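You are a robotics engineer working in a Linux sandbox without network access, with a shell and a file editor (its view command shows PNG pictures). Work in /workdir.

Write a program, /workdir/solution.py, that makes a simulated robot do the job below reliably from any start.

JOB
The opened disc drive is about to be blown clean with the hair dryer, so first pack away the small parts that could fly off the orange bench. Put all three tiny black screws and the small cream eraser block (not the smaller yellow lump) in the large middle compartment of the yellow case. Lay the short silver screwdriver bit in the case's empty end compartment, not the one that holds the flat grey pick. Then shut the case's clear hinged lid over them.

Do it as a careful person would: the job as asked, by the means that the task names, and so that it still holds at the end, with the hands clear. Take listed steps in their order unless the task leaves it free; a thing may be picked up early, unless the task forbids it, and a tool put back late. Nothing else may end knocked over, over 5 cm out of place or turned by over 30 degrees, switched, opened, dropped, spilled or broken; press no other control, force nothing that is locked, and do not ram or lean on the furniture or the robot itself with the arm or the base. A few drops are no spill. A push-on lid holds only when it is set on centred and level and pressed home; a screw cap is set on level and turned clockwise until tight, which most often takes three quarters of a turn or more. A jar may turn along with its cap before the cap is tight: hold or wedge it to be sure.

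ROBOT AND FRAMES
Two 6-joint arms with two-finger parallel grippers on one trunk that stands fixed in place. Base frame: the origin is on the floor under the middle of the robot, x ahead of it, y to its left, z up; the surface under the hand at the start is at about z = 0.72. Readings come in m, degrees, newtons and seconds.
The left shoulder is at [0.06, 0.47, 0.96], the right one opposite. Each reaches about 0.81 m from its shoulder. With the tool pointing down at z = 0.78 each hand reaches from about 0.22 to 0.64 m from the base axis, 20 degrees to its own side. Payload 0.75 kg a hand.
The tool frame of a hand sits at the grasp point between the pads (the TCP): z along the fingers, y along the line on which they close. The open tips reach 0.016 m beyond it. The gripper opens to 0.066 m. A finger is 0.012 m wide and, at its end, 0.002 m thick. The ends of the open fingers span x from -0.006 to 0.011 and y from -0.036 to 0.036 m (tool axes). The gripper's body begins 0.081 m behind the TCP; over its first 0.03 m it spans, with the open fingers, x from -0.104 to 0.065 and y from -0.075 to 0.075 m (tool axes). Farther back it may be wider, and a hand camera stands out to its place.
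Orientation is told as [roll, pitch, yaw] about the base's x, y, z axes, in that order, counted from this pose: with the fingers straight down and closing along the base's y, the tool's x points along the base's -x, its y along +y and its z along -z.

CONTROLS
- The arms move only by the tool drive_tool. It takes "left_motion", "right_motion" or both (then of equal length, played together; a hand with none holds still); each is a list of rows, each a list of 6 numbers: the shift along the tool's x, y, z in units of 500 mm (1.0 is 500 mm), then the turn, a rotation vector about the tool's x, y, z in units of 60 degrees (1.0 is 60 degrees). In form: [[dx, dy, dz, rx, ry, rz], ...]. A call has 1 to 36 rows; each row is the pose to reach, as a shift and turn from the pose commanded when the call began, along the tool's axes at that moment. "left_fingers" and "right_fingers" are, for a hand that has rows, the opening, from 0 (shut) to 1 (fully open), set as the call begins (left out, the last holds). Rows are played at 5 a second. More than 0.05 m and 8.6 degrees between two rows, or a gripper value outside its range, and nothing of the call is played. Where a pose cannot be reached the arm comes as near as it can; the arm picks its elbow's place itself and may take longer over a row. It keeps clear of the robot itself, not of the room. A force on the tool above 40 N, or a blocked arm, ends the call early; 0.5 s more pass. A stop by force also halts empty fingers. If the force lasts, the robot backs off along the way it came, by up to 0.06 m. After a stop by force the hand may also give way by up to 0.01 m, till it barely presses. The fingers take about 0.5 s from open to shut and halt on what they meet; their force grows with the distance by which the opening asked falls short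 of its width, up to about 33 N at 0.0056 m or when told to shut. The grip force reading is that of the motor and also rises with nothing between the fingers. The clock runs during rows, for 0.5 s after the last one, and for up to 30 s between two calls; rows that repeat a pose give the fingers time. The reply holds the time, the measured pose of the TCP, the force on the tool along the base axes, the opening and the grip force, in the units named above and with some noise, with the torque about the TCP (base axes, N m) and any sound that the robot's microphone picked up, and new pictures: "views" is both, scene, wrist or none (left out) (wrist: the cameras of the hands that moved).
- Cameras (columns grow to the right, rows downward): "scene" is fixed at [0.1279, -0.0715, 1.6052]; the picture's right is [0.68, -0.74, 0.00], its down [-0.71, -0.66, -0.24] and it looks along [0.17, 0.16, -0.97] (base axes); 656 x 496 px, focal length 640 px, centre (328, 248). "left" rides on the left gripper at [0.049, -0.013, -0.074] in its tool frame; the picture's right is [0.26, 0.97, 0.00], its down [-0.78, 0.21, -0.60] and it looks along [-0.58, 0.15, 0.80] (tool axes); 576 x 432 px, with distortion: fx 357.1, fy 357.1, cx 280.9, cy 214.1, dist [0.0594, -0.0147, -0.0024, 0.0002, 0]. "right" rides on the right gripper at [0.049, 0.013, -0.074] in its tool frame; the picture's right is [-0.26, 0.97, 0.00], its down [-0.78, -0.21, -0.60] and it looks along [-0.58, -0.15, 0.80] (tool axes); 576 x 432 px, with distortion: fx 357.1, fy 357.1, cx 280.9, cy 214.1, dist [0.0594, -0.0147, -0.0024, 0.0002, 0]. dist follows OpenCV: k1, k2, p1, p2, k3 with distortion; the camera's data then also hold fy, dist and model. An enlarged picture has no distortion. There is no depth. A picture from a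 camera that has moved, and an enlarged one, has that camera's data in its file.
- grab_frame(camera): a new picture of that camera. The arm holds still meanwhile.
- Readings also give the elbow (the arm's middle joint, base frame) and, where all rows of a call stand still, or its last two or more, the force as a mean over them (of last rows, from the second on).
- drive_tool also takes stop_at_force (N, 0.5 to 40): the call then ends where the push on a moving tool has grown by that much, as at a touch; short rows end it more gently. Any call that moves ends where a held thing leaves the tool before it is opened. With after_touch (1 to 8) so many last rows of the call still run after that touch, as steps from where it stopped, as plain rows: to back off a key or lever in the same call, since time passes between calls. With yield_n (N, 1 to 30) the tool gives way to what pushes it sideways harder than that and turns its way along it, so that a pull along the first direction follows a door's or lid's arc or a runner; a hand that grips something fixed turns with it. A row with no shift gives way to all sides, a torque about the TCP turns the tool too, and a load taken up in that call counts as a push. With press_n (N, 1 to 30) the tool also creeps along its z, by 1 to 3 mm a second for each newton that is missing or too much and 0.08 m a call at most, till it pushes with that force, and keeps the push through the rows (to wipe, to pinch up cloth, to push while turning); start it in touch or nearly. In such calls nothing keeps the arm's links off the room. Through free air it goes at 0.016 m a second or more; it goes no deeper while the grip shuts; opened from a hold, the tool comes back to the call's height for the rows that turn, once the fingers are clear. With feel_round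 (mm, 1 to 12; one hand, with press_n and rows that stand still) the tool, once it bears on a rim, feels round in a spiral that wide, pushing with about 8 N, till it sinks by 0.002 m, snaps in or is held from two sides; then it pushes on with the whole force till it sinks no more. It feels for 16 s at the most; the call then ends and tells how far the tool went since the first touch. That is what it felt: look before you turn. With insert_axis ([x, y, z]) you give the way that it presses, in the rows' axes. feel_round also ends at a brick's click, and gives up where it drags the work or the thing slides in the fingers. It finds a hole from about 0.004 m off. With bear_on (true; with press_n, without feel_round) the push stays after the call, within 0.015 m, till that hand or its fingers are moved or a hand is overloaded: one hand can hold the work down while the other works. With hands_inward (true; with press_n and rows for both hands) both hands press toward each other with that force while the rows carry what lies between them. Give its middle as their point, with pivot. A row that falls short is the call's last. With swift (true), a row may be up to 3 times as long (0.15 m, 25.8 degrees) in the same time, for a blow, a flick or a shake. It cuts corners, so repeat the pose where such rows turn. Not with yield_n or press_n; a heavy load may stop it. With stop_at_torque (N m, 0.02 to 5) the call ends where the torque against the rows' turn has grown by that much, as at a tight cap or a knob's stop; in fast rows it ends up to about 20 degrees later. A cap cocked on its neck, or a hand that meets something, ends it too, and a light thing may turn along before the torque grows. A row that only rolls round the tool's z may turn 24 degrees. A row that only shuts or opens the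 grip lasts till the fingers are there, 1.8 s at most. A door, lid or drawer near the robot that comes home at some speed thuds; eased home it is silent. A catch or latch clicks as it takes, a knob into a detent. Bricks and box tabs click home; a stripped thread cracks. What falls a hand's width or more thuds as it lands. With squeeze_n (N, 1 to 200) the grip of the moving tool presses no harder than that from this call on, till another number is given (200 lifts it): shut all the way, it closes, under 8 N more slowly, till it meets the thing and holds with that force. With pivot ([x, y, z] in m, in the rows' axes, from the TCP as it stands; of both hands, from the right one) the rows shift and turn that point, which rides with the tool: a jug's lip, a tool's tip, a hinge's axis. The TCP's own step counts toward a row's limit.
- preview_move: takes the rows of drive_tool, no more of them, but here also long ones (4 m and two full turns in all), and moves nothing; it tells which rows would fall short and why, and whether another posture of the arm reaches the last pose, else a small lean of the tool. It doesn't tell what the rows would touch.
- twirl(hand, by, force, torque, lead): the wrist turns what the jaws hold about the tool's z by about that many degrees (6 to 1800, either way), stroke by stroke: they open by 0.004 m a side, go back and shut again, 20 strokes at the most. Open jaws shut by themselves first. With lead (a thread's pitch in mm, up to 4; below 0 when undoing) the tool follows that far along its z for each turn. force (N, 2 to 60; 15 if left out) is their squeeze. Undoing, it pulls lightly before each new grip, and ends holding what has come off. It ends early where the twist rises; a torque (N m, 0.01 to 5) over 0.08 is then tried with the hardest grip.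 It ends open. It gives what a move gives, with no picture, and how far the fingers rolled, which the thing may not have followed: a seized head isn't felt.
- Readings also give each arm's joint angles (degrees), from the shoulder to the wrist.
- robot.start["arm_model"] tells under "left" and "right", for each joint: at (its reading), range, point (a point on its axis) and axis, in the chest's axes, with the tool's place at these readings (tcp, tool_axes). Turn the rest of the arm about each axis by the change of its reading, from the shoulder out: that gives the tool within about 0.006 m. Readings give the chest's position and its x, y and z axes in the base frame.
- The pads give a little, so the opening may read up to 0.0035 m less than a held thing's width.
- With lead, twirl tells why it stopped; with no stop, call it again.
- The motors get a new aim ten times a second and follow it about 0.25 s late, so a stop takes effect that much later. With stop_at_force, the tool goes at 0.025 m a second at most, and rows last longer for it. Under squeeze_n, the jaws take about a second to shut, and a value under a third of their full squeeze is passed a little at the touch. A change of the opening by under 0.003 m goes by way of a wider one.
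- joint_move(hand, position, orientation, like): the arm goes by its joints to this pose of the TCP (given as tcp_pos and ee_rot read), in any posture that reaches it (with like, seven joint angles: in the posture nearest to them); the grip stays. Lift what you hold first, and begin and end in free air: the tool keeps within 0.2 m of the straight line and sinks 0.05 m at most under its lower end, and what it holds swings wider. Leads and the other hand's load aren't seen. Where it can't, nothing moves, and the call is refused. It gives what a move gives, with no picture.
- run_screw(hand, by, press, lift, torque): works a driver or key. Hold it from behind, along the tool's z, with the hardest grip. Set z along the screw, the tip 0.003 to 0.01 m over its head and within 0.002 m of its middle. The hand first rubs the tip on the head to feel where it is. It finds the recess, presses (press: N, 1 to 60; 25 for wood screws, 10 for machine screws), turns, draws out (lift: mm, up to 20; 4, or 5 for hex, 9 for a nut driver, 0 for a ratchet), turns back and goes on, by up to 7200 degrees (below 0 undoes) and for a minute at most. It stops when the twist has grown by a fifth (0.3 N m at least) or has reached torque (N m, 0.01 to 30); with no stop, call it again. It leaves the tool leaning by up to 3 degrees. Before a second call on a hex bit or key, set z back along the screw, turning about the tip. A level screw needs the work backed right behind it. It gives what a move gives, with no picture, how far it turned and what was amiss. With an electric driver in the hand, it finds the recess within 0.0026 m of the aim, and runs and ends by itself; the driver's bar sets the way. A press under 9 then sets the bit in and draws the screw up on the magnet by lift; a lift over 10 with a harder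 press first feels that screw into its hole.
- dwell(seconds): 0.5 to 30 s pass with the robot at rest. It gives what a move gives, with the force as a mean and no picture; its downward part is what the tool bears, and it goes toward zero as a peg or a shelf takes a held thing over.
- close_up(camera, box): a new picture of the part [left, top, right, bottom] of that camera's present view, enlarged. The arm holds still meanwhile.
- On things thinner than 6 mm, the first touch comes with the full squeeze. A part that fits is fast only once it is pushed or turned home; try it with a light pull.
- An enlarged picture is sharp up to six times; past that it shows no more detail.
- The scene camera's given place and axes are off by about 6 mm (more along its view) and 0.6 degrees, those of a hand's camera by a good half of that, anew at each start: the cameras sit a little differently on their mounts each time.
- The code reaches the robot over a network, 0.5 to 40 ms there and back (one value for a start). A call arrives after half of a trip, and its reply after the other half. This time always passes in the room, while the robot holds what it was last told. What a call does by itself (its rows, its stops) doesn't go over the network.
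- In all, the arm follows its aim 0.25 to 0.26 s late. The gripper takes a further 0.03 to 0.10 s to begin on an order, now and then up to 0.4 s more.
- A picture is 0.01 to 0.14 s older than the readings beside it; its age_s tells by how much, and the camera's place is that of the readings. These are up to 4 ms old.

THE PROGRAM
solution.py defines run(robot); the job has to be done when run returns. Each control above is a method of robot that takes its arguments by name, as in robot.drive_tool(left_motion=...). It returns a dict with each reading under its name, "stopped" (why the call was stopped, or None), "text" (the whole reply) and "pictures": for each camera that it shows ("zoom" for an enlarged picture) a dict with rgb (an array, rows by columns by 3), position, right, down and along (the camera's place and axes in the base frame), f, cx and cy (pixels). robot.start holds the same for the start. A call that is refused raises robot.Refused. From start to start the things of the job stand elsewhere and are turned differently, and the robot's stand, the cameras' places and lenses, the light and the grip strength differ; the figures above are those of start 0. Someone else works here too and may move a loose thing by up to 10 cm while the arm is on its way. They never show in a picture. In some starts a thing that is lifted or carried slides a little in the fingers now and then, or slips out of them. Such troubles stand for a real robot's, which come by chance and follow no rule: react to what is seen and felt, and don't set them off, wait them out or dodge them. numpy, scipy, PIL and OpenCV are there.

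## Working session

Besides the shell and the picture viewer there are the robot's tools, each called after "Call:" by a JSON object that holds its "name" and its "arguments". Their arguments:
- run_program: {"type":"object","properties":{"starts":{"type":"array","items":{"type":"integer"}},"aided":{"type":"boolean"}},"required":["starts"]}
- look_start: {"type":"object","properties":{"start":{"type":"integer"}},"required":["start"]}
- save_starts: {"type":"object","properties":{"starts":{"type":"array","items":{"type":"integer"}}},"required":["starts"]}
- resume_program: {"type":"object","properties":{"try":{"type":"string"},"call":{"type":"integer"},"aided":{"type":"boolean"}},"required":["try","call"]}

Start 0 reads:
clock: 0.0
left_tcp_pos: [0.382, 0.1701, 0.9331]
left_ee_rot: [0.6, 0.5, -0.1]
left_force: [-0.1, -0.1, 0.6]
left_ft_torque: [0.03, 0.04, -0.02]
left_finger_gap: 0.0659
left_finger_force: 0.0
left_joint angles: [43.0, 19.5, 0.0, 87.9, 0.0, 73.4, 42.9]
left_elbow: [0.1749, 0.363, 1.2232]
right_tcp_pos: [0.3715, -0.1923, 1.0111]
right_ee_rot: [-0.4, 0.5, -0.3]
right_force: [-1.0, 0.7, -0.2]
right_ft_torque: [-0.01, -0.04, 0.01]
right_finger_gap: 0.0659
right_finger_force: 0.1
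right_joint angles: [41.7, 12.1, 0.0, 83.6, 0.0, 84.9, 41.9]
right_elbow: [0.1501, -0.3889, 1.2408]
chest position: [0.0, 0.0001, 0.9599]
chest axes: [[1.0, -0.0002, 0.0], [0.0002, 1.0, 0.0], [0.0, 0.0, 1.0]]
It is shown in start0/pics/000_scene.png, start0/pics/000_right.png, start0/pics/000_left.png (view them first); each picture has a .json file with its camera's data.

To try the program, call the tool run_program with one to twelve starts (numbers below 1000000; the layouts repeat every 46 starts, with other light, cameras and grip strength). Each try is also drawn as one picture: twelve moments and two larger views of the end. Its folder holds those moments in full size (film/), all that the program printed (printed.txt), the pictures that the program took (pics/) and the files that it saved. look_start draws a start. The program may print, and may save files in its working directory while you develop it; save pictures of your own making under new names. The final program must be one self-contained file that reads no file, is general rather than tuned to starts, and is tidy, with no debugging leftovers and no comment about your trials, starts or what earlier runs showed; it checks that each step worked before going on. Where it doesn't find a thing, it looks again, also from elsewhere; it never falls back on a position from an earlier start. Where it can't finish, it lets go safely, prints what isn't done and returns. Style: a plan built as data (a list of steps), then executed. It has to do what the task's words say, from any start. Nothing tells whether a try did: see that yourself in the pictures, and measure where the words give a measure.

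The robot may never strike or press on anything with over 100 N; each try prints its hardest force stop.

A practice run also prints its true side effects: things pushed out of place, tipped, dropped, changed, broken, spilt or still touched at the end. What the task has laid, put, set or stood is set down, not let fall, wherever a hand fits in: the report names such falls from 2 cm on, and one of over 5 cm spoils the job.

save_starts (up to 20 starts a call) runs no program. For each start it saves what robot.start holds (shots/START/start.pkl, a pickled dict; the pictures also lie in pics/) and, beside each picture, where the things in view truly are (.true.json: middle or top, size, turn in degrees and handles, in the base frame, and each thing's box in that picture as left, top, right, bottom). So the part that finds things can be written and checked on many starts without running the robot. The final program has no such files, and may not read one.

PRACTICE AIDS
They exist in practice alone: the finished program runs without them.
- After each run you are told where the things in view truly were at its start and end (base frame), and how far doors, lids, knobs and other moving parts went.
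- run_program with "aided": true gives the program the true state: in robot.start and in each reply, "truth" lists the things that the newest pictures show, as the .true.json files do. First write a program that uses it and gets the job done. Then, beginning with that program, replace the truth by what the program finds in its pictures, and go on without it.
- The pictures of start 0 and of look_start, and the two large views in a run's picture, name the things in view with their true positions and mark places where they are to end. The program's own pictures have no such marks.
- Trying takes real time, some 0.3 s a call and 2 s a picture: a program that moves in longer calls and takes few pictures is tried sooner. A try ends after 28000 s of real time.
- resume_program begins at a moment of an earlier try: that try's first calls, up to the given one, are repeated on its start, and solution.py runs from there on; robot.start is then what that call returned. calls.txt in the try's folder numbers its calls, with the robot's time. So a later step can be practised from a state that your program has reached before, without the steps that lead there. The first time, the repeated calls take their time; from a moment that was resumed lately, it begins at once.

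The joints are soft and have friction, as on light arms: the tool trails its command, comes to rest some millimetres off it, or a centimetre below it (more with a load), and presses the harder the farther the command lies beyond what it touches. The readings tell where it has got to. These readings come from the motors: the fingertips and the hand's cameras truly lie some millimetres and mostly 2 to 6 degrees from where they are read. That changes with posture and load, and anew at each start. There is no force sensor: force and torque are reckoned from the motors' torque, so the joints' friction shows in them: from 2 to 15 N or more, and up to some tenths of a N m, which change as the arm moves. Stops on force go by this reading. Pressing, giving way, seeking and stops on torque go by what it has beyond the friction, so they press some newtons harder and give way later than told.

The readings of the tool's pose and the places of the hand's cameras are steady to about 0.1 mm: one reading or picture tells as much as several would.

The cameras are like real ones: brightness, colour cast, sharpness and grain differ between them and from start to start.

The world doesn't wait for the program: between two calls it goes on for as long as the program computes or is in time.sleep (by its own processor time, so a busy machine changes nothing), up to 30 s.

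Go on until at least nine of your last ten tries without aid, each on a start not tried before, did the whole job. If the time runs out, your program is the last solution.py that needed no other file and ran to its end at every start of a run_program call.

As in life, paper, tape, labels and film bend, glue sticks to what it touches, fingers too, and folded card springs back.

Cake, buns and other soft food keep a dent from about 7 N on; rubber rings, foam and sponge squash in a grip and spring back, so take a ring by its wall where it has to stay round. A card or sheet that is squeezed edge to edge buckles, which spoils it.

```bash
cd /workdir; ls -laR . | head -50; cat start0/pics/*.json; nproc; free -g; python3 -V
```

```text
.:
total 16
drwxr-xr-x  4 agent agent 4096 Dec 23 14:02 .
drwxr-xr-x 22 root  root  4096 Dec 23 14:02 ..
drwxr-xr-x  2 agent agent 4096 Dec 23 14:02 pics
drwxr-xr-x  3 agent agent 4096 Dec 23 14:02 start0

./pics:
total 8
drwxr-xr-x 2 agent agent 4096 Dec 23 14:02 .
drwxr-xr-x 4 agent agent 4096 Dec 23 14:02 ..

./start0:
total 12
drwxr-xr-x 3 agent agent 4096 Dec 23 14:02 .
drwxr-xr-x 4 agent agent 4096 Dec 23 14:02 ..
drwxr-xr-x 2 agent agent 4096 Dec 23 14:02 pics

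./start0/pics:
total 1180
drwxr-xr-x 2 agent agent   4096 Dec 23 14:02 .
drwxr-xr-x 3 agent agent   4096 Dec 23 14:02 ..
-rw-r--r-- 1 agent agent    275 Jan  1  1970 000_left.json
-rw-r--r-- 1 agent agent 370002 Jan  1  1970 000_left.png
-rw-r--r-- 1 agent agent    278 Jan  1  1970 000_right.json
-rw-r--r-- 1 agent agent 346833 Jan  1  1970 000_right.png
-rw-r--r-- 1 agent agent    199 Jan  1  1970 000_scene.json
-rw-r--r-- 1 agent agent 465918 Jan  1  1970 000_scene.png
{"position": [0.3339, 0.1568, 1.0072], "right": [-0.255, 0.9669, 0.012], "down": [0.7814, 0.1988, 0.5916], "along": [0.5696, 0.1602, -0.8062], "f": 357.1, "cx": 280.9, "cy": 214.1, "fy": 357.1, "dist": [0.0594, -0.0147, -0.0024, 0.0002, 0], "model": "radial", "age_s": 0.047}{"position": [0.3237, -0.1793, 1.0848], "right": [0.261, 0.9653, -0.009], "down": [0.7797, -0.2053, 0.5916], "along": [0.5692, -0.1614, -0.8062], "f": 357.1, "cx": 280.9, "cy": 214.1, "fy": 357.1, "dist": [0.0594, -0.0147, -0.0024, 0.0002, 0], "model": "radial", "age_s": 0.035}{"position": [0.1279, -0.0715, 1.6052], "right": [0.6776, -0.7354, 0.0], "down": [-0.7144, -0.6582, -0.2377], "along": [0.1748, 0.1611, -0.9713], "f": 640.0, "cx": 328.0, "cy": 248.0, "age_s": 0.104}2
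               total        used        free      shared  buff/cache   available
Mem:               3           0           3           0           0           3
Swap:              0           0           0
Python 3.13.15
```

View /workdir/start0/pics/000_scene.png

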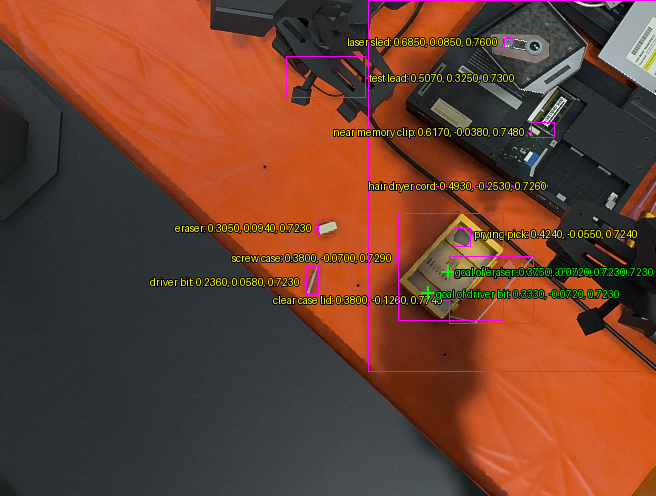

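View /workdir/start0/pics/000_right.png

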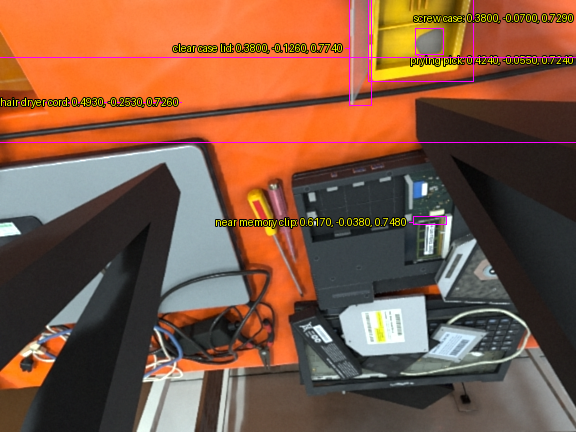

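View /workdir/start0/pics/000_left.png

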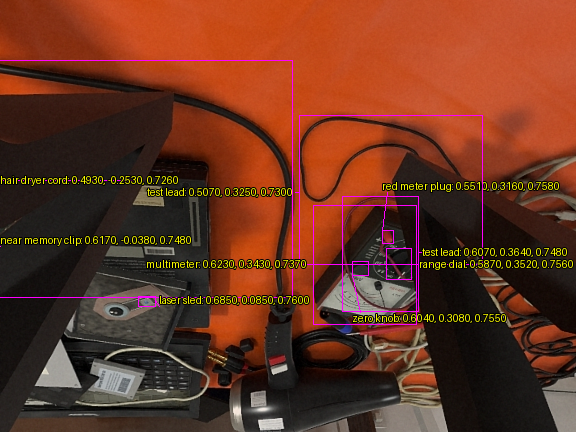

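Call:
{"name": "save_starts", "arguments": {"starts": [0,1,2,3,4,5,6,7,8,9,10,11,12,13,14,15,16,17,18,19]}}

```text
shots/0: start.pkl, pics/000_scene.true.json, pics/000_right.true.json, pics/000_left.true.json
shots/1: start.pkl, pics/000_scene.true.json, pics/000_right.true.json, pics/000_left.true.json
shots/2: start.pkl, pics/000_scene.true.json, pics/000_right.true.json, pics/000_left.true.json
shots/3: start.pkl, pics/000_scene.true.json, pics/000_right.true.json, pics/000_left.true.json
shots/4: start.pkl, pics/000_scene.true.json, pics/000_right.true.json, pics/000_left.true.json
shots/5: start.pkl, pics/000_scene.true.json, pics/000_right.true.json, pics/000_left.true.json
shots/6: start.pkl, pics/000_scene.true.json, pics/000_right.true.json, pics/000_left.true.json
shots/7: start.pkl, pics/000_scene.true.json, pics/000_right.true.json, pics/000_left.true.json
shots/8: start.pkl, pics/000_scene.true.json, pics/000_right.true.json, pics/000_left.true.json
shots/9: start.pkl, pics/000_scene.true.json, pics/000_right.true.json, pics/000_left.true.json
shots/10: start.pkl, pics/000_scene.true.json, pics/000_right.true.json, pics/000_left.true.json
shots/11: start.pkl, pics/000_scene.true.json, pics/000_right.true.json, pics/000_left.true.json
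shots/12: start.pkl, pics/000_scene.true.json, pics/000_right.true.json, pics/000_left.true.json
shots/13: start.pkl, pics/000_scene.true.json, pics/000_right.true.json, pics/000_left.true.json
shots/14: start.pkl, pics/000_scene.true.json, pics/000_right.true.json, pics/000_left.true.json
shots/15: start.pkl, pics/000_scene.true.json, pics/000_right.true.json, pics/000_left.true.json
shots/16: start.pkl, pics/000_scene.true.json, pics/000_right.true.json, pics/000_left.true.json
shots/17: start.pkl, pics/000_scene.true.json, pics/000_right.true.json, pics/000_left.true.json
shots/18: start.pkl, pics/000_scene.true.json, pics/000_right.true.json, pics/000_left.true.json
shots/19: start.pkl, pics/000_scene.true.json, pics/000_right.true.json, pics/000_left.true.json
```

```bash
cd /workdir; ls -R shots/0; cat shots/0/pics/000_scene.true.json; echo; python3 -c "
import pickle
d=pickle.load(open('shots/0/start.pkl','rb'))
for k,v in d.items():
    if k=='pictures':
        for c,p in v.items(): print(c,{a:(b if a!='rgb' else b.shape) for a,b in p.items()})
    else: print(k,repr(v))
"; pip list 2>/dev/null
```

```text
shots/0:
pics
start.pkl

shots/0/pics:
000_left.json
000_left.png
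000_left.true.json
000_right.json
000_right.png
000_right.true.json
000_scene.json
000_scene.png
000_scene.true.json
{"time_s": 0.0, "things": [{"name": "screw case middle well", "top": [0.375, -0.072, 0.723], "size": [0.064, 0.056], "yaw": -90.0}, {"name": "eraser", "centre": [0.305, 0.094, 0.723], "size": [0.026, 0.012, 0.007], "yaw": 152.0, "tilt": 0, "foot_top_z": [0.72, 0.727], "box": [318, 221, 337, 235]}, {"name": "driver bit", "centre": [0.236, 0.058, 0.723], "size": [0.04, 0.007, 0.007], "yaw": 25.0, "tilt": 0, "foot_top_z": [0.72, 0.727], "box": [306, 266, 318, 294]}, {"name": "screw case near well", "top": [0.333, -0.072, 0.723], "size": [0.064, 0.02], "yaw": -90.0}, {"name": "clear case lid", "centre": [0.38, -0.126, 0.774], "moves": "turns", "axis": [1.0, 0.0, 0.0], "pivot": [0.38, -0.111, 0.737], "now": 110.0, "shut_open": [0.0, 180.0], "box": [449, 256, 533, 323]}, {"name": "red meter plug", "centre": [0.551, 0.316, 0.758], "size": [0.007, 0.007, 0.012], "yaw": -102.0, "tilt": 0, "foot_top_z": [0.752, 0.764]}, {"name": "test lead", "centre": [0.507, 0.325, 0.73], "corners": [[0.605, 0.428, 0.735], [0.55, 0.433, 0.745], [0.459, 0.233, 0.721], [0.534, 0.232, 0.721]], "top_z": 0.759, "box": [286, 56, 365, 97]}, {"name": "prying pick", "centre": [0.424, -0.055, 0.724], "size": [0.025, 0.022, 0.001], "yaw": -90.0, "tilt": 0, "foot_top_z": [0.723, 0.724], "box": [453, 228, 470, 246]}, {"name": "screw case", "centre": [0.38, -0.07, 0.729], "size": [0.078, 0.134, 0.018], "yaw": -90.0, "tilt": 0, "foot_top_z": [0.72, 0.738], "box": [398, 213, 503, 320]}, {"name": "zero knob", "centre": [0.604, 0.308, 0.755], "moves": "turns", "axis": [0.0, 0.0, -1.0], "pivot": [0.604, 0.308, 0.754], "now": -0.0, "shut_open": [-90.0, 90.0]}, {"name": "hair dryer cord", "centre": [0.493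, -0.253, 0.726], "corners": [[0.697, 0.239, 0.724], [0.494, 0.194, 0.723], [0.535, -0.867, 0.772], [0.535, -0.867, 0.772]], "top_z": 0.772, "box": [368, 0, 656, 371]}, {"name": "range dial", "centre": [0.587, 0.352, 0.756], "moves": "turns", "axis": [0.0, 0.0, -1.0], "pivot": [0.587, 0.352, 0.754], "now": -0.0, "shut_open": [0.0, 330.0]}, {"name": "test lead", "centre": [0.607, 0.364, 0.748], "corners": [[0.702, 0.451, 0.747], [0.688, 0.463, 0.746], [0.528, 0.325, 0.727], [0.571, 0.283, 0.732]], "top_z": 0.766}, {"name": "multimeter", "centre": [0.623, 0.343, 0.737], "size": [0.1, 0.148, 0.035], "yaw": -102.0, "tilt": 0, "foot_top_z": [0.72, 0.755]}, {"name": "laser sled", "centre": [0.685, 0.085, 0.76], "moves": "slides", "axis": [0.53, -0.85, 0.0], "now": 0.0, "shut_open": [0.0, 0.016], "box": [504, 38, 513, 47]}, {"name": "near memory clip", "centre": [0.617, -0.038, 0.748], "moves": "turns", "axis": [0.0, 0.0, -1.0], "pivot": [0.615, -0.017, 0.747], "now": 0.0, "shut_open": [0.0, 4.0], "box": [531, 122, 554, 137]}]}
stopped None
text 'clock: 0.0\nleft_tcp_pos: [0.382, 0.1701, 0.9331]\nleft_ee_rot: [0.6, 0.5, -0.1]\nleft_force: [-0.1, -0.1, 0.6]\nleft_ft_torque: [0.03, 0.04, -0.02]\nleft_finger_gap: 0.0659\nleft_finger_force: 0.0\nleft_joint angles: [43.0, 19.5, 0.0, 87.9, 0.0, 73.4, 42.9]\nleft_elbow: [0.1749, 0.363, 1.2232]\nright_tcp_pos: [0.3715, -0.1923, 1.0111]\nright_ee_rot: [-0.4, 0.5, -0.3]\nright_force: [-1.0, 0.7, -0.2]\nright_ft_torque: [-0.01, -0.04, 0.01]\nright_finger_gap: 0.0659\nright_finger_force: 0.1\nright_joint angles: [41.7, 12.1, 0.0, 83.6, 0.0, 84.9, 41.9]\nright_elbow: [0.1501, -0.3889, 1.2408]\nchest position: [0.0, 0.0001, 0.9599]\nchest axes: [[1.0, -0.0002, 0.0], [0.0002, 1.0, 0.0], [0.0, 0.0, 1.0]]'
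clock 0.0
left_tcp_pos [0.382, 0.1701, 0.9331]
left_ee_rot [0.6, 0.5, -0.1]
left_force [-0.1, -0.1, 0.6]
left_ft_torque [0.03, 0.04, -0.02]
left_finger_gap 0.0659
left_finger_force 0.0
left_joint angles [43.0, 19.5, 0.0, 87.9, 0.0, 73.4, 42.9]
left_elbow [0.1749, 0.363, 1.2232]
right_tcp_pos [0.3715, -0.1923, 1.0111]
right_ee_rot [-0.4, 0.5, -0.3]
right_force [-1.0, 0.7, -0.2]
right_ft_torque [-0.01, -0.04, 0.01]
right_finger_gap 0.0659
right_finger_force 0.1
right_joint angles [41.7, 12.1, 0.0, 83.6, 0.0, 84.9, 41.9]
right_elbow [0.1501, -0.3889, 1.2408]
chest position [0.0, 0.0001, 0.9599]
chest axes [[1.0, -0.0002, 0.0], [0.0002, 1.0, 0.0], [0.0, 0.0, 1.0]]
scene {'position': array([ 0.1279, -0.0715,  1.6052]), 'right': array([ 0.6776, -0.7354,  0.    ]), 'down': array([-0.7144, -0.6582, -0.2377]), 'along': array([ 0.1748,  0.1611, -0.9713]), 'f': 640.0, 'cx': 328.0, 'cy': 248.0, 'age_s': 0.104, 'rgb': (496, 656, 3)}
right {'position': array([ 0.3237, -0.1793,  1.0848]), 'right': array([ 0.261 ,  0.9653, -0.009 ]), 'down': array([ 0.7797, -0.2053,  0.5916]), 'along': array([ 0.5692, -0.1614, -0.8062]), 'f': 357.1, 'cx': 280.9, 'cy': 214.1, 'fy': 357.1, 'dist': array([ 0.0594, -0.0147, -0.0024,  0.0002,  0.    ]), 'model': 'radial', 'age_s': 0.035, 'rgb': (432, 576, 3)}
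left {'position': array([0.3339, 0.1568, 1.0072]), 'right': array([-0.255 ,  0.9669,  0.012 ]), 'down': array([0.7814, 0.1988, 0.5916]), 'along': array([ 0.5696,  0.1602, -0.8062]), 'f': 357.1, 'cx': 280.9, 'cy': 214.1, 'fy': 357.1, 'dist': array([ 0.0594, -0.0147, -0.0024,  0.0002,  0.    ]), 'model': 'radial', 'age_s': 0.047, 'rgb': (432, 576, 3)}
arm_model {'left': {'at': [42.98, 19.54, 0.0, 87.9, -0.03, 73.35, 42.87], 'range': [[-175.0, 175.0], [-104.0, 70.0], [0.0, 0.0], [2.0, 178.0], [-175.0, 175.0], [-105.0, 126.0], [-175.0, 175.0]], 'point': [[0.06, 0.47, -0.048], [0.06, 0.47, 0.0], [0.06, 0.47, 0.0], [0.1744, 0.3633, 0.2628], [0.314, 0.2333, 0.2029], [0.3838, 0.1682, 0.1729], [0.3828, 0.1692, 0.0682]], 'axis': [[0.0, 0.0, -1.0], [0.6818, 0.7316, 0.0], [0.0, 0.0, 0.0], [0.6818, 0.7316, 0.0], [-0.698, 0.6504, 0.2996], [0.6819, 0.7315, 0.0004], [0.0098, -0.0097, 0.9999]], 'slides': [False, False, False, False, False, False, False], 'tcp': [0.382, 0.1702, -0.0268], 'tool_axes': [[-1.0, 0.0011, 0.009], [0.0012, 1.0, 0.0097], [-0.009, 0.0097, -0.9999]]}, 'right': {'at': [41.7, 12.13, 0.0, 83.59, 0.05, 84.94, 41.95], 'range': [[-175.0, 175.0], [-104.0, 70.0], [0.0, 0.0], [2.0, 178.0], [-175.0, 175.0], [-105.0, 126.0], [-175.0, 175.0]], 'point': [[0.06, -0.47, -0.0481], [0.06, -0.47, 0.0], [0.06, -0.47, 0.0], [0.1505, -0.3893, 0.2808], [0.2991, -0.257, 0.2609], [0.3734, -0.1908, 0.2509], [0.3725, -0.1915, 0.1461]], 'axis': [[0.0, 0.0, 1.0], [-0.6652, 0.7467, 0.0], [0.0, 0.0, 0.0], [-0.6652, 0.7467, 0.0], [0.7429, 0.6619, -0.0997], [-0.6651, 0.7467, 0.0009], [-0.0091, -0.007, -0.9999]], 'slides': [False, False, False, False, False, False, False], 'tcp': [0.3717, -0.1922, 0.0512], 'tool_axes': [[-1.0, 0.0053, 0.0083], [0.0053, 1.0, -0.007], [-0.0083, -0.007, -0.9999]]}}
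```

```bash
cd /workdir; mkdir -p dev view; cat > dev/mont.py <<'E'
import sys,cv2,numpy as np
def mont(files,out,cols=3,scale=1.0,crop=None):
    ims=[]
    for f in files:
        im=cv2.imread(f) if isinstance(f,str) else f
        if crop: im=im[crop[1]:crop[3],crop[0]:crop[2]]
        im=cv2.resize(im,None,fx=scale,fy=scale,interpolation=cv2.INTER_AREA if scale<1 else cv2.INTER_CUBIC)
        if isinstance(f,str): cv2.putText(im,'/'.join(f.split('/')[-3:]),(3,12),0,0.4,(255,255,255),1)
        ims.append(im)
    h=max(i.shape[0] for i in ims);w=max(i.shape[1] for i in ims)
    rows=(len(ims)+cols-1)//cols
    M=np.zeros((rows*h,cols*w,3),np.uint8)
    for k,i in enumerate(ims): M[k//cols*h:k//cols*h+i.shape[0],k%cols*w:k%cols*w+i.shape[1]]=i
    cv2.imwrite(out,M)
if __name__=='__main__':
    mont(sys.argv[4:],sys.argv[1],int(sys.argv[2]),float(sys.argv[3]))
E
python3 dev/mont.py view/a.png 3 0.9 shots/{1,2,3,4,5,6}/pics/000_scene.png
python3 -c "
import json,pickle
for s in range(20):
    t=json.load(open(f'shots/{s}/pics/000_scene.true.json'))['things']
    d=pickle.load(open(f'shots/{s}/start.pkl','rb'))
    print(s,d['left_tcp_pos'],d['right_tcp_pos'],d['scene']['position'],d['scene']['f'],d['chest position'])
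    for x in t:
        if any(k in x['name'] for k in ['screw','eras','bit','lid','pick','lump']): print('    ',x['name'],x.get('centre',x.get('top')),x.get('size'),x.get('yaw'),x.get('now'),x.get('axis'),x.get('pivot'))
" | head -90; python3 -c "import cv2,scipy,numpy;print(cv2.__version__,scipy.__version__,numpy.__version__)"
```

```text
4.12.0 1.16.1 2.3.5Traceback (most recent call last):
  File "<string>", line 6, in <module>
    print(s,d['left_tcp_pos'],d['right_tcp_pos'],d['scene']['position'],d['scene']['f'],d['chest position'])
                                                 ~^^^^^^^^^
KeyError: 'scene'
```

View /workdir/view/a.png

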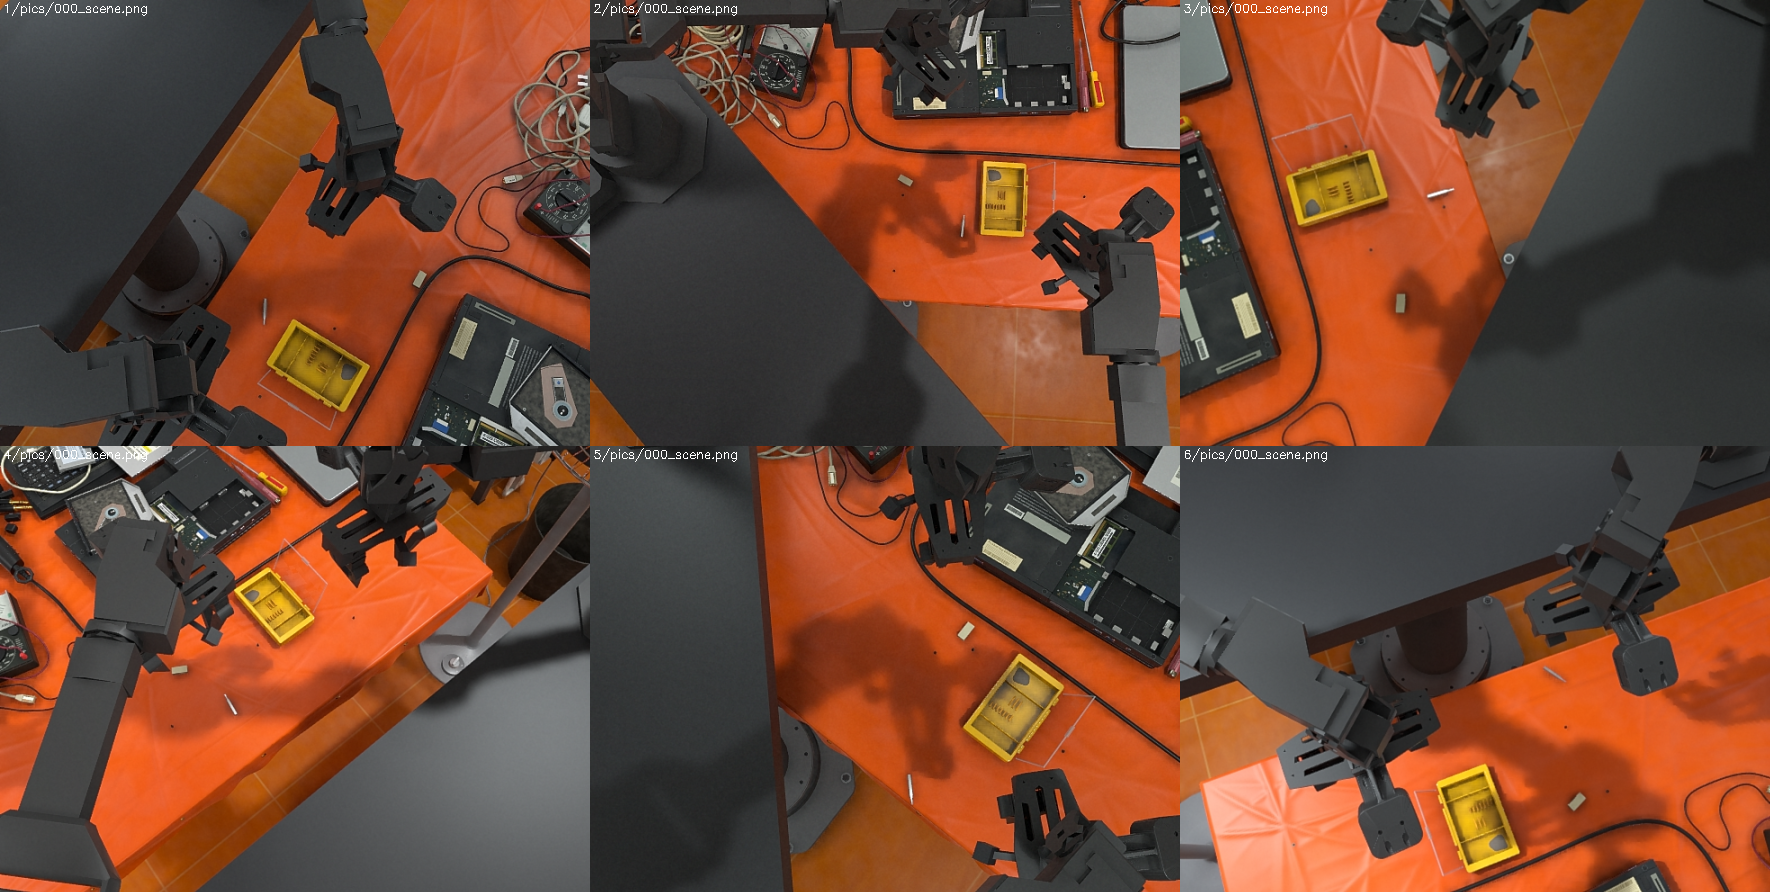

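```bash
cd /workdir; cat > dev/ls.py <<'E'
import json,pickle,sys,glob,os
for s in sorted(int(x) for x in os.listdir('shots')):
    if len(sys.argv)>1 and not int(sys.argv[1])<=s<=int(sys.argv[2]): continue
    t={}
    for c in ['scene','left','right']:
        for x in json.load(open(f'shots/{s}/pics/000_{c}.true.json'))['things']: t[x['name']]=x
    d=pickle.load(open(f'shots/{s}/start.pkl','rb'))
    sc=d['pictures']['scene']
    print(s,d['left_tcp_pos'],d['right_tcp_pos'],sc['position'],sc['f'],sc['rgb'].shape,d['pictures']['left']['f'])
    for x in t.values():
        if any(k in x['name'] for k in ['screw','eras','bit','lid','lump']) and 'well' not in x['name']: print('    ',x['name'],x.get('centre',x.get('top')),x.get('size',''),x.get('yaw',''),x.get('now',''),x.get('axis',''),x.get('pivot',''))
E
python3 dev/ls.py
```

```text
0 [0.382, 0.1701, 0.9331] [0.3715, -0.1923, 1.0111] [ 0.1279 -0.0715  1.6052] 640.0 (496, 656, 3) 357.1
     eraser [0.305, 0.094, 0.723] [0.026, 0.012, 0.007] 152.0   
     driver bit [0.236, 0.058, 0.723] [0.04, 0.007, 0.007] 25.0   
     clear case lid [0.38, -0.126, 0.774]   110.0 [1.0, 0.0, 0.0] [0.38, -0.111, 0.737]
     screw case [0.38, -0.07, 0.729] [0.078, 0.134, 0.018] -90.0   
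1 [0.4024, 0.1097, 0.9153] [0.3755, -0.1841, 1.0042] [ 0.4824 -0.1361  1.6056] 635.8 (496, 656, 3) 357.1
     laptop screw [0.43, -0.153, 0.723] [0.005, 0.004, 0.006] -70.0   
     eraser [0.549, 0.126, 0.723] [0.026, 0.012, 0.007] -89.0   
     driver bit [0.369, -0.043, 0.723] [0.04, 0.007, 0.007] -61.0   
     clear case lid [0.48, -0.126, 0.774]   110.0 [1.0, 0.0, 0.0] [0.48, -0.111, 0.737]
     screw case [0.48, -0.07, 0.729] [0.078, 0.134, 0.018] -90.0   
2 [0.4232, 0.233, 0.9509] [0.402, -0.1149, 0.9351] [0.2006 0.0471 1.6694] 584.2 (496, 656, 3) 357.1
     laptop screw [0.577, -0.089, 0.723] [0.005, 0.004, 0.006] -178.0   
     eraser [0.351, 0.151, 0.723] [0.026, 0.012, 0.007] 111.0   
     driver bit [0.374, 0.019, 0.723] [0.04, 0.007, 0.007] 41.0   
     clear case lid [0.499, -0.033, 0.774]   110.0 [0.71, 0.71, 0.0] [0.488, -0.022, 0.737]
     screw case [0.46, 0.007, 0.729] [0.078, 0.134, 0.018] -45.0   
3 [0.5117, 0.3062, 0.9087] [0.2833, -0.058, 0.9364] [0.1671 0.2143 1.6017] 681.4 (496, 656, 3) 357.1
     laptop screw [0.484, 0.014, 0.723] [0.005, 0.004, 0.006] 162.0   
     eraser [0.298, 0.185, 0.723] [0.026, 0.012, 0.007] -64.0   
     driver bit [0.322, 0.015, 0.723] [0.04, 0.007, 0.007] -136.0   
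     clear case lid [0.499, 0.038, 0.774]   110.0 [0.71, 0.71, 0.0] [0.488, 0.049, 0.737]
     black laptop lid [0.611, 0.301, 0.723]   -0.0 [0.77, -0.64, 0.0] [0.683, 0.388, 0.727]
4 [0.4013, 0.1157, 0.9572] [0.3314, -0.1233, 0.989] [0.1158 0.1799 1.5371] 569.4 (496, 656, 3) 357.1
     laptop screw [0.377, -0.168, 0.723] [0.005, 0.004, 0.006] -155.0   
     eraser [0.486, 0.129, 0.723] [0.026, 0.012, 0.007] -120.0   
     driver bit [0.383, 0.098, 0.723] [0.04, 0.007, 0.007] -8.0   
     clear case lid [0.48, -0.126, 0.774]   110.0 [1.0, 0.0, 0.0] [0.48, -0.111, 0.737]
     screw case [0.48, -0.07, 0.729] [0.078, 0.134, 0.018] -90.0   
5 [0.3923, 0.1445, 0.9573] [0.4342, -0.1998, 0.9459] [ 0.3148 -0.1369  1.5748] 681.4 (496, 656, 3) 357.1
     laptop screw [0.399, 0.065, 0.723] [0.005, 0.004, 0.007] 38.0   
     eraser [0.447, 0.091, 0.723] [0.026, 0.012, 0.007] -136.0   
     driver bit [0.339, -0.122, 0.723] [0.04, 0.007, 0.007] -91.0   
     clear case lid [0.535, -0.068, 0.774]   110.0 [0.71, 0.71, 0.0] [0.524, -0.057, 0.737]
     screw case [0.495, -0.028, 0.729] [0.078, 0.134, 0.018] -45.0   
6 [0.3368, 0.1094, 0.984] [0.3864, -0.1597, 0.9663] [ 0.5277 -0.098   1.6179] 671.5 (496, 656, 3) 357.1
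     laptop screw [0.423, -0.329, 0.723] [0.005, 0.004, 0.006] -136.0   
     eraser [0.51, 0.074, 0.723] [0.026, 0.012, 0.007] -66.0   
     driver bit [0.32, 0.119, 0.723] [0.04, 0.007, 0.007] 34.0   
     clear case lid [0.48, -0.126, 0.774]   110.0 [1.0, 0.0, 0.0] [0.48, -0.111, 0.737]
     screw case [0.48, -0.07, 0.729] [0.078, 0.134, 0.018] -90.0   
     flat screwdriver [0.765, -0.221, 0.729] [0.208, 0.018, 0.018] 11.0   
7 [0.3248, 0.1408, 0.9951] [0.4101, -0.2056, 0.9914] [ 0.2301 -0.2108  1.5759] 681.4 (496, 656, 3) 357.1
     laptop screw [0.356, -0.004, 0.723] [0.005, 0.004, 0.007] 33.0   
     eraser [0.33, 0.111, 0.723] [0.026, 0.012, 0.007] 138.0   
     driver bit [0.28, 0.155, 0.723] [0.04, 0.007, 0.007] 159.0   
     clear case lid [0.38, -0.126, 0.774]   110.0 [1.0, 0.0, 0.0] [0.38, -0.111, 0.737]
     screw case [0.38, -0.07, 0.729] [0.078, 0.134, 0.018] -90.0   
     flat screwdriver [0.665, -0.221, 0.729] [0.208, 0.018, 0.018] 12.0   
8 [0.3276, 0.1349, 1.0027] [0.4123, -0.2549, 0.9933] [ 0.635  -0.0782  1.5693] 681.4 (496, 656, 3) 357.1
     laptop screw [0.473, -0.151, 0.723] [0.005, 0.004, 0.006] 68.0   
     eraser [0.509, 0.108, 0.723] [0.026, 0.012, 0.007] -162.0   
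     driver bit [0.371, -0.003, 0.723] [0.04, 0.007, 0.007] -22.0   
     clear case lid [0.48, -0.126, 0.774]   110.0 [1.0, 0.0, 0.0] [0.48, -0.111, 0.737]
     screw case [0.48, -0.07, 0.729] [0.078, 0.134, 0.018] -90.0   
     flat screwdriver [0.765, -0.221, 0.729] [0.208, 0.018, 0.018] 12.0   
     rosin lump [0.692, -0.443, 0.744] [0.018, 0.011, 0.006] -90.0   
9 [0.3888, 0.1533, 0.98] [0.3355, -0.1125, 0.9888] [0.1984 0.1508 1.6188] 681.4 (496, 656, 3) 357.1
     eraser [0.401, 0.066, 0.723] [0.026, 0.012, 0.007] -51.0   
     driver bit [0.238, 0.115, 0.723] [0.04, 0.007, 0.007] 154.0   
     clear case lid [0.499, -0.033, 0.774]   110.0 [0.71, 0.71, 0.0] [0.488, -0.022, 0.737]
     screw case [0.46, 0.007, 0.729] [0.078, 0.134, 0.018] -45.0   
     black laptop lid [0.611, 0.23, 0.723]   -0.0 [0.77, -0.64, 0.0] [0.684, 0.317, 0.727]
10 [0.4112, 0.0745, 0.9452] [0.4305, -0.2603, 0.9172] [ 0.2225 -0.0185  1.6569] 681.4 (496, 656, 3) 357.1
     laptop screw [0.443, -0.294, 0.723] [0.005, 0.004, 0.006] 119.0   
     eraser [0.33, 0.101, 0.723] [0.026, 0.012, 0.007] 90.0   
     driver bit [0.376, 0.114, 0.723] [0.04, 0.007, 0.007] 50.0   
     clear case lid [0.38, -0.126, 0.774]   110.0 [1.0, 0.0, 0.0] [0.38, -0.111, 0.737]
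     flat screwdriver [0.665, -0.221, 0.729] [0.208, 0.018, 0.018] 11.0   
     screw case [0.38, -0.07, 0.729] [0.078, 0.134, 0.018] -90.0   
     black laptop lid [0.645, -0.019, 0.723]   -0.0 [0.09, -1.0, 0.0] [0.757, -0.009, 0.727]
11 [0.4059, 0.0979, 0.9077] [0.4208, -0.2788, 0.9605] [ 0.5978 -0.1638  1.6113] 499.7 (496, 656, 3) 357.1
     laptop screw [0.54, -0.268, 0.723] [0.005, 0.004, 0.006] -136.0   
     eraser [0.43, 0.124, 0.723] [0.026, 0.012, 0.007] 30.0   
     driver bit [0.45, 0.079, 0.723] [0.04, 0.007, 0.007] 126.0   
     clear case lid [0.48, -0.126, 0.774]   110.0 [1.0, 0.0, 0.0] [0.48, -0.111, 0.737]
     screw case [0.48, -0.07, 0.729] [0.078, 0.134, 0.018] -90.0   
     flat screwdriver [0.765, -0.221, 0.729] [0.208, 0.018, 0.018] 11.0   
     rosin lump [0.692, -0.443, 0.744] [0.018, 0.011, 0.006] -90.0   
12 [0.3258, 0.1391, 1.0009] [0.4204, -0.2237, 0.9108] [ 0.5357 -0.0674  1.6132] 569.1 (496, 656, 3) 357.1
     laptop screw [0.428, -0.165, 0.723] [0.005, 0.004, 0.006] -5.0   
     eraser [0.508, 0.038, 0.723] [0.026, 0.012, 0.007] 65.0   
     driver bit [0.426, -0.01, 0.723] [0.04, 0.007, 0.007] 175.0   
     clear case lid [0.48, -0.126, 0.774]   110.0 [1.0, 0.0, 0.0] [0.48, -0.111, 0.737]
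     screw case [0.48, -0.07, 0.729] [0.078, 0.134, 0.018] -90.0   
     flat screwdriver [0.765, -0.221, 0.729] [0.208, 0.018, 0.018] 11.0   
     rosin lump [0.692, -0.443, 0.744] [0.018, 0.011, 0.006] -90.0   
     silver laptop lid [0.727, -0.461, 0.738]   -0.0 [-0.02, 1.0, 0.0] [0.859, -0.456, 0.736]
13 [0.3356, 0.114, 0.9881] [0.3665, -0.2012, 1.0076] [ 0.1484 -0.0896  1.6572] 681.4 (496, 656, 3) 357.1
     laptop screw [0.421, -0.276, 0.723] [0.005, 0.004, 0.006] -26.0   
     eraser [0.383, 0.098, 0.723] [0.026, 0.012, 0.007] -121.0   
     driver bit [0.432, 0.044, 0.723] [0.04, 0.007, 0.007] 120.0   
     clear case lid [0.38, -0.126, 0.774]   110.0 [1.0, 0.0, 0.0] [0.38, -0.111, 0.737]
     screw case [0.38, -0.07, 0.729] [0.078, 0.134, 0.018] -90.0   
     flat screwdriver [0.665, -0.221, 0.729] [0.208, 0.018, 0.018] 11.0   
14 [0.3256, 0.1393, 1.0062] [0.3244, -0.1416, 1.0159] [ 0.6291 -0.2436  1.9487] 681.4 (496, 656, 3) 357.1
     laptop screw [0.421, 0.078, 0.723] [0.005, 0.004, 0.007] 126.0   
     eraser [0.333, 0.132, 0.723] [0.026, 0.012, 0.007] 83.0   
     driver bit [0.251, 0.081, 0.723] [0.04, 0.007, 0.007] -98.0   
     clear case lid [0.499, -0.033, 0.774]   110.0 [0.71, 0.71, 0.0] [0.488, -0.022, 0.737]
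     screw case [0.46, 0.007, 0.729] [0.078, 0.134, 0.018] -45.0   
15 [0.3776, 0.1805, 1.0114] [0.3382, -0.1028, 1.0155] [0.1377 0.0535 1.6269] 627.0 (496, 656, 3) 357.1
     eraser [0.385, 0.2, 0.723] [0.026, 0.012, 0.007] 3.0   
     driver bit [0.448, 0.156, 0.723] [0.04, 0.007, 0.007] -48.0   
     clear case lid [0.535, 0.003, 0.774]   110.0 [0.71, 0.71, 0.0] [0.524, 0.014, 0.737]
     screw case [0.495, 0.042, 0.729] [0.078, 0.134, 0.018] -45.0   
16 [0.3951, 0.1354, 0.9255] [0.374, -0.1869, 1.0017] [-0.0416 -0.2012  1.8982] 681.4 (496, 656, 3) 357.1
     laptop screw [0.441, -0.098, 0.723] [0.005, 0.004, 0.006] -122.0   
     eraser [0.363, 0.14, 0.723] [0.026, 0.012, 0.007] -157.0   
     driver bit [0.293, 0.023, 0.723] [0.04, 0.007, 0.007] 74.0   
     clear case lid [0.535, -0.068, 0.774]   110.0 [0.71, 0.71, 0.0] [0.524, -0.057, 0.737]
     screw case [0.495, -0.028, 0.729] [0.078, 0.134, 0.018] -45.0   
17 [0.3891, 0.1526, 0.9273] [0.3795, -0.1751, 0.9803] [ 0.4219 -0.0382  1.6765] 463.4 (496, 656, 3) 357.1
     eraser [0.422, 0.05, 0.723] [0.026, 0.012, 0.007] -157.0   
     driver bit [0.366, -0.101, 0.723] [0.04, 0.007, 0.007] -122.0   
     clear case lid [0.535, -0.068, 0.774]   110.0 [0.71, 0.71, 0.0] [0.524, -0.057, 0.737]
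     screw case [0.495, -0.028, 0.729] [0.078, 0.134, 0.018] -45.0   
     black laptop lid [0.646, 0.195, 0.723]   -0.0 [0.77, -0.64, 0.0] [0.719, 0.282, 0.727]
18 [0.4071, 0.0934, 0.9165] [0.4029, -0.2453, 0.9834] [ 0.1089 -0.0799  1.6373] 612.0 (496, 656, 3) 357.1
     laptop screw [0.446, -0.194, 0.723] [0.005, 0.004, 0.006] -179.0   
     eraser [0.343, 0.014, 0.723] [0.026, 0.012, 0.007] -174.0   
     driver bit [0.407, 0.002, 0.723] [0.04, 0.007, 0.007] 135.0   
     clear case lid [0.38, -0.126, 0.774]   110.0 [1.0, 0.0, 0.0] [0.38, -0.111, 0.737]
     screw case [0.38, -0.07, 0.729] [0.078, 0.134, 0.018] -90.0   
     flat screwdriver [0.665, -0.221, 0.729] [0.208, 0.018, 0.018] 12.0   
19 [0.4263, 0.1789, 0.9189] [0.356, -0.2197, 1.009] [ 0.1415 -0.0462  1.6475] 561.7 (496, 656, 3) 357.1
     laptop screw [0.448, 0.101, 0.723] [0.005, 0.004, 0.007] -5.0   
     eraser [0.409, 0.031, 0.723] [0.026, 0.012, 0.007] -126.0   
     driver bit [0.273, -0.045, 0.723] [0.04, 0.007, 0.007] 160.0   
     clear case lid [0.535, -0.068, 0.774]   110.0 [0.71, 0.71, 0.0] [0.524, -0.057, 0.737]
     screw case [0.495, -0.028, 0.729] [0.078, 0.134, 0.018] -45.0   
```

Call:
{"name": "save_starts", "arguments": {"starts": [20,21,22,23,24,25,26,27,28,29,30,31,32,33,34,35,36,37,38,39]}}

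```text
shots/20: start.pkl, pics/000_scene.true.json, pics/000_right.true.json, pics/000_left.true.json
shots/21: start.pkl, pics/000_scene.true.json, pics/000_right.true.json, pics/000_left.true.json
shots/22: start.pkl, pics/000_scene.true.json, pics/000_right.true.json, pics/000_left.true.json
shots/23: start.pkl, pics/000_scene.true.json, pics/000_right.true.json, pics/000_left.true.json
shots/24: start.pkl, pics/000_scene.true.json, pics/000_right.true.json, pics/000_left.true.json
shots/25: start.pkl, pics/000_scene.true.json, pics/000_right.true.json, pics/000_left.true.json
shots/26: start.pkl, pics/000_scene.true.json, pics/000_right.true.json, pics/000_left.true.json
shots/27: start.pkl, pics/000_scene.true.json, pics/000_right.true.json, pics/000_left.true.json
shots/28: start.pkl, pics/000_scene.true.json, pics/000_right.true.json, pics/000_left.true.json
shots/29: start.pkl, pics/000_scene.true.json, pics/000_right.true.json, pics/000_left.true.json
shots/30: start.pkl, pics/000_scene.true.json, pics/000_right.true.json, pics/000_left.true.json
shots/31: start.pkl, pics/000_scene.true.json, pics/000_right.true.json, pics/000_left.true.json
shots/32: start.pkl, pics/000_scene.true.json, pics/000_right.true.json, pics/000_left.true.json
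shots/33: start.pkl, pics/000_scene.true.json, pics/000_right.true.json, pics/000_left.true.json
shots/34: start.pkl, pics/000_scene.true.json, pics/000_right.true.json, pics/000_left.true.json
shots/35: start.pkl, pics/000_scene.true.json, pics/000_right.true.json, pics/000_left.true.json
shots/36: start.pkl, pics/000_scene.true.json, pics/000_right.true.json, pics/000_left.true.json
shots/37: start.pkl, pics/000_scene.true.json, pics/000_right.true.json, pics/000_left.true.json
shots/38: start.pkl, pics/000_scene.true.json, pics/000_right.true.json, pics/000_left.true.json
shots/39: start.pkl, pics/000_scene.true.json, pics/000_right.true.json, pics/000_left.true.json
```

Call:
{"name": "save_starts", "arguments": {"starts": [40,41,42,43,44,45,46,47,48,49,50,51]}}

```text
shots/40: start.pkl, pics/000_scene.true.json, pics/000_right.true.json, pics/000_left.true.json
shots/41: start.pkl, pics/000_scene.true.json, pics/000_right.true.json, pics/000_left.true.json
shots/42: start.pkl, pics/000_scene.true.json, pics/000_right.true.json, pics/000_left.true.json
shots/43: start.pkl, pics/000_scene.true.json, pics/000_right.true.json, pics/000_left.true.json
shots/44: start.pkl, pics/000_scene.true.json, pics/000_right.true.json, pics/000_left.true.json
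shots/45: start.pkl, pics/000_scene.true.json, pics/000_right.true.json, pics/000_left.true.json
shots/46: start.pkl, pics/000_scene.true.json, pics/000_right.true.json, pics/000_left.true.json
shots/47: start.pkl, pics/000_scene.true.json, pics/000_right.true.json, pics/000_left.true.json
shots/48: start.pkl, pics/000_scene.true.json, pics/000_right.true.json, pics/000_left.true.json
shots/49: start.pkl, pics/000_scene.true.json, pics/000_right.true.json, pics/000_left.true.json
shots/50: start.pkl, pics/000_scene.true.json, pics/000_right.true.json, pics/000_left.true.json
shots/51: start.pkl, pics/000_scene.true.json, pics/000_right.true.json, pics/000_left.true.json
```

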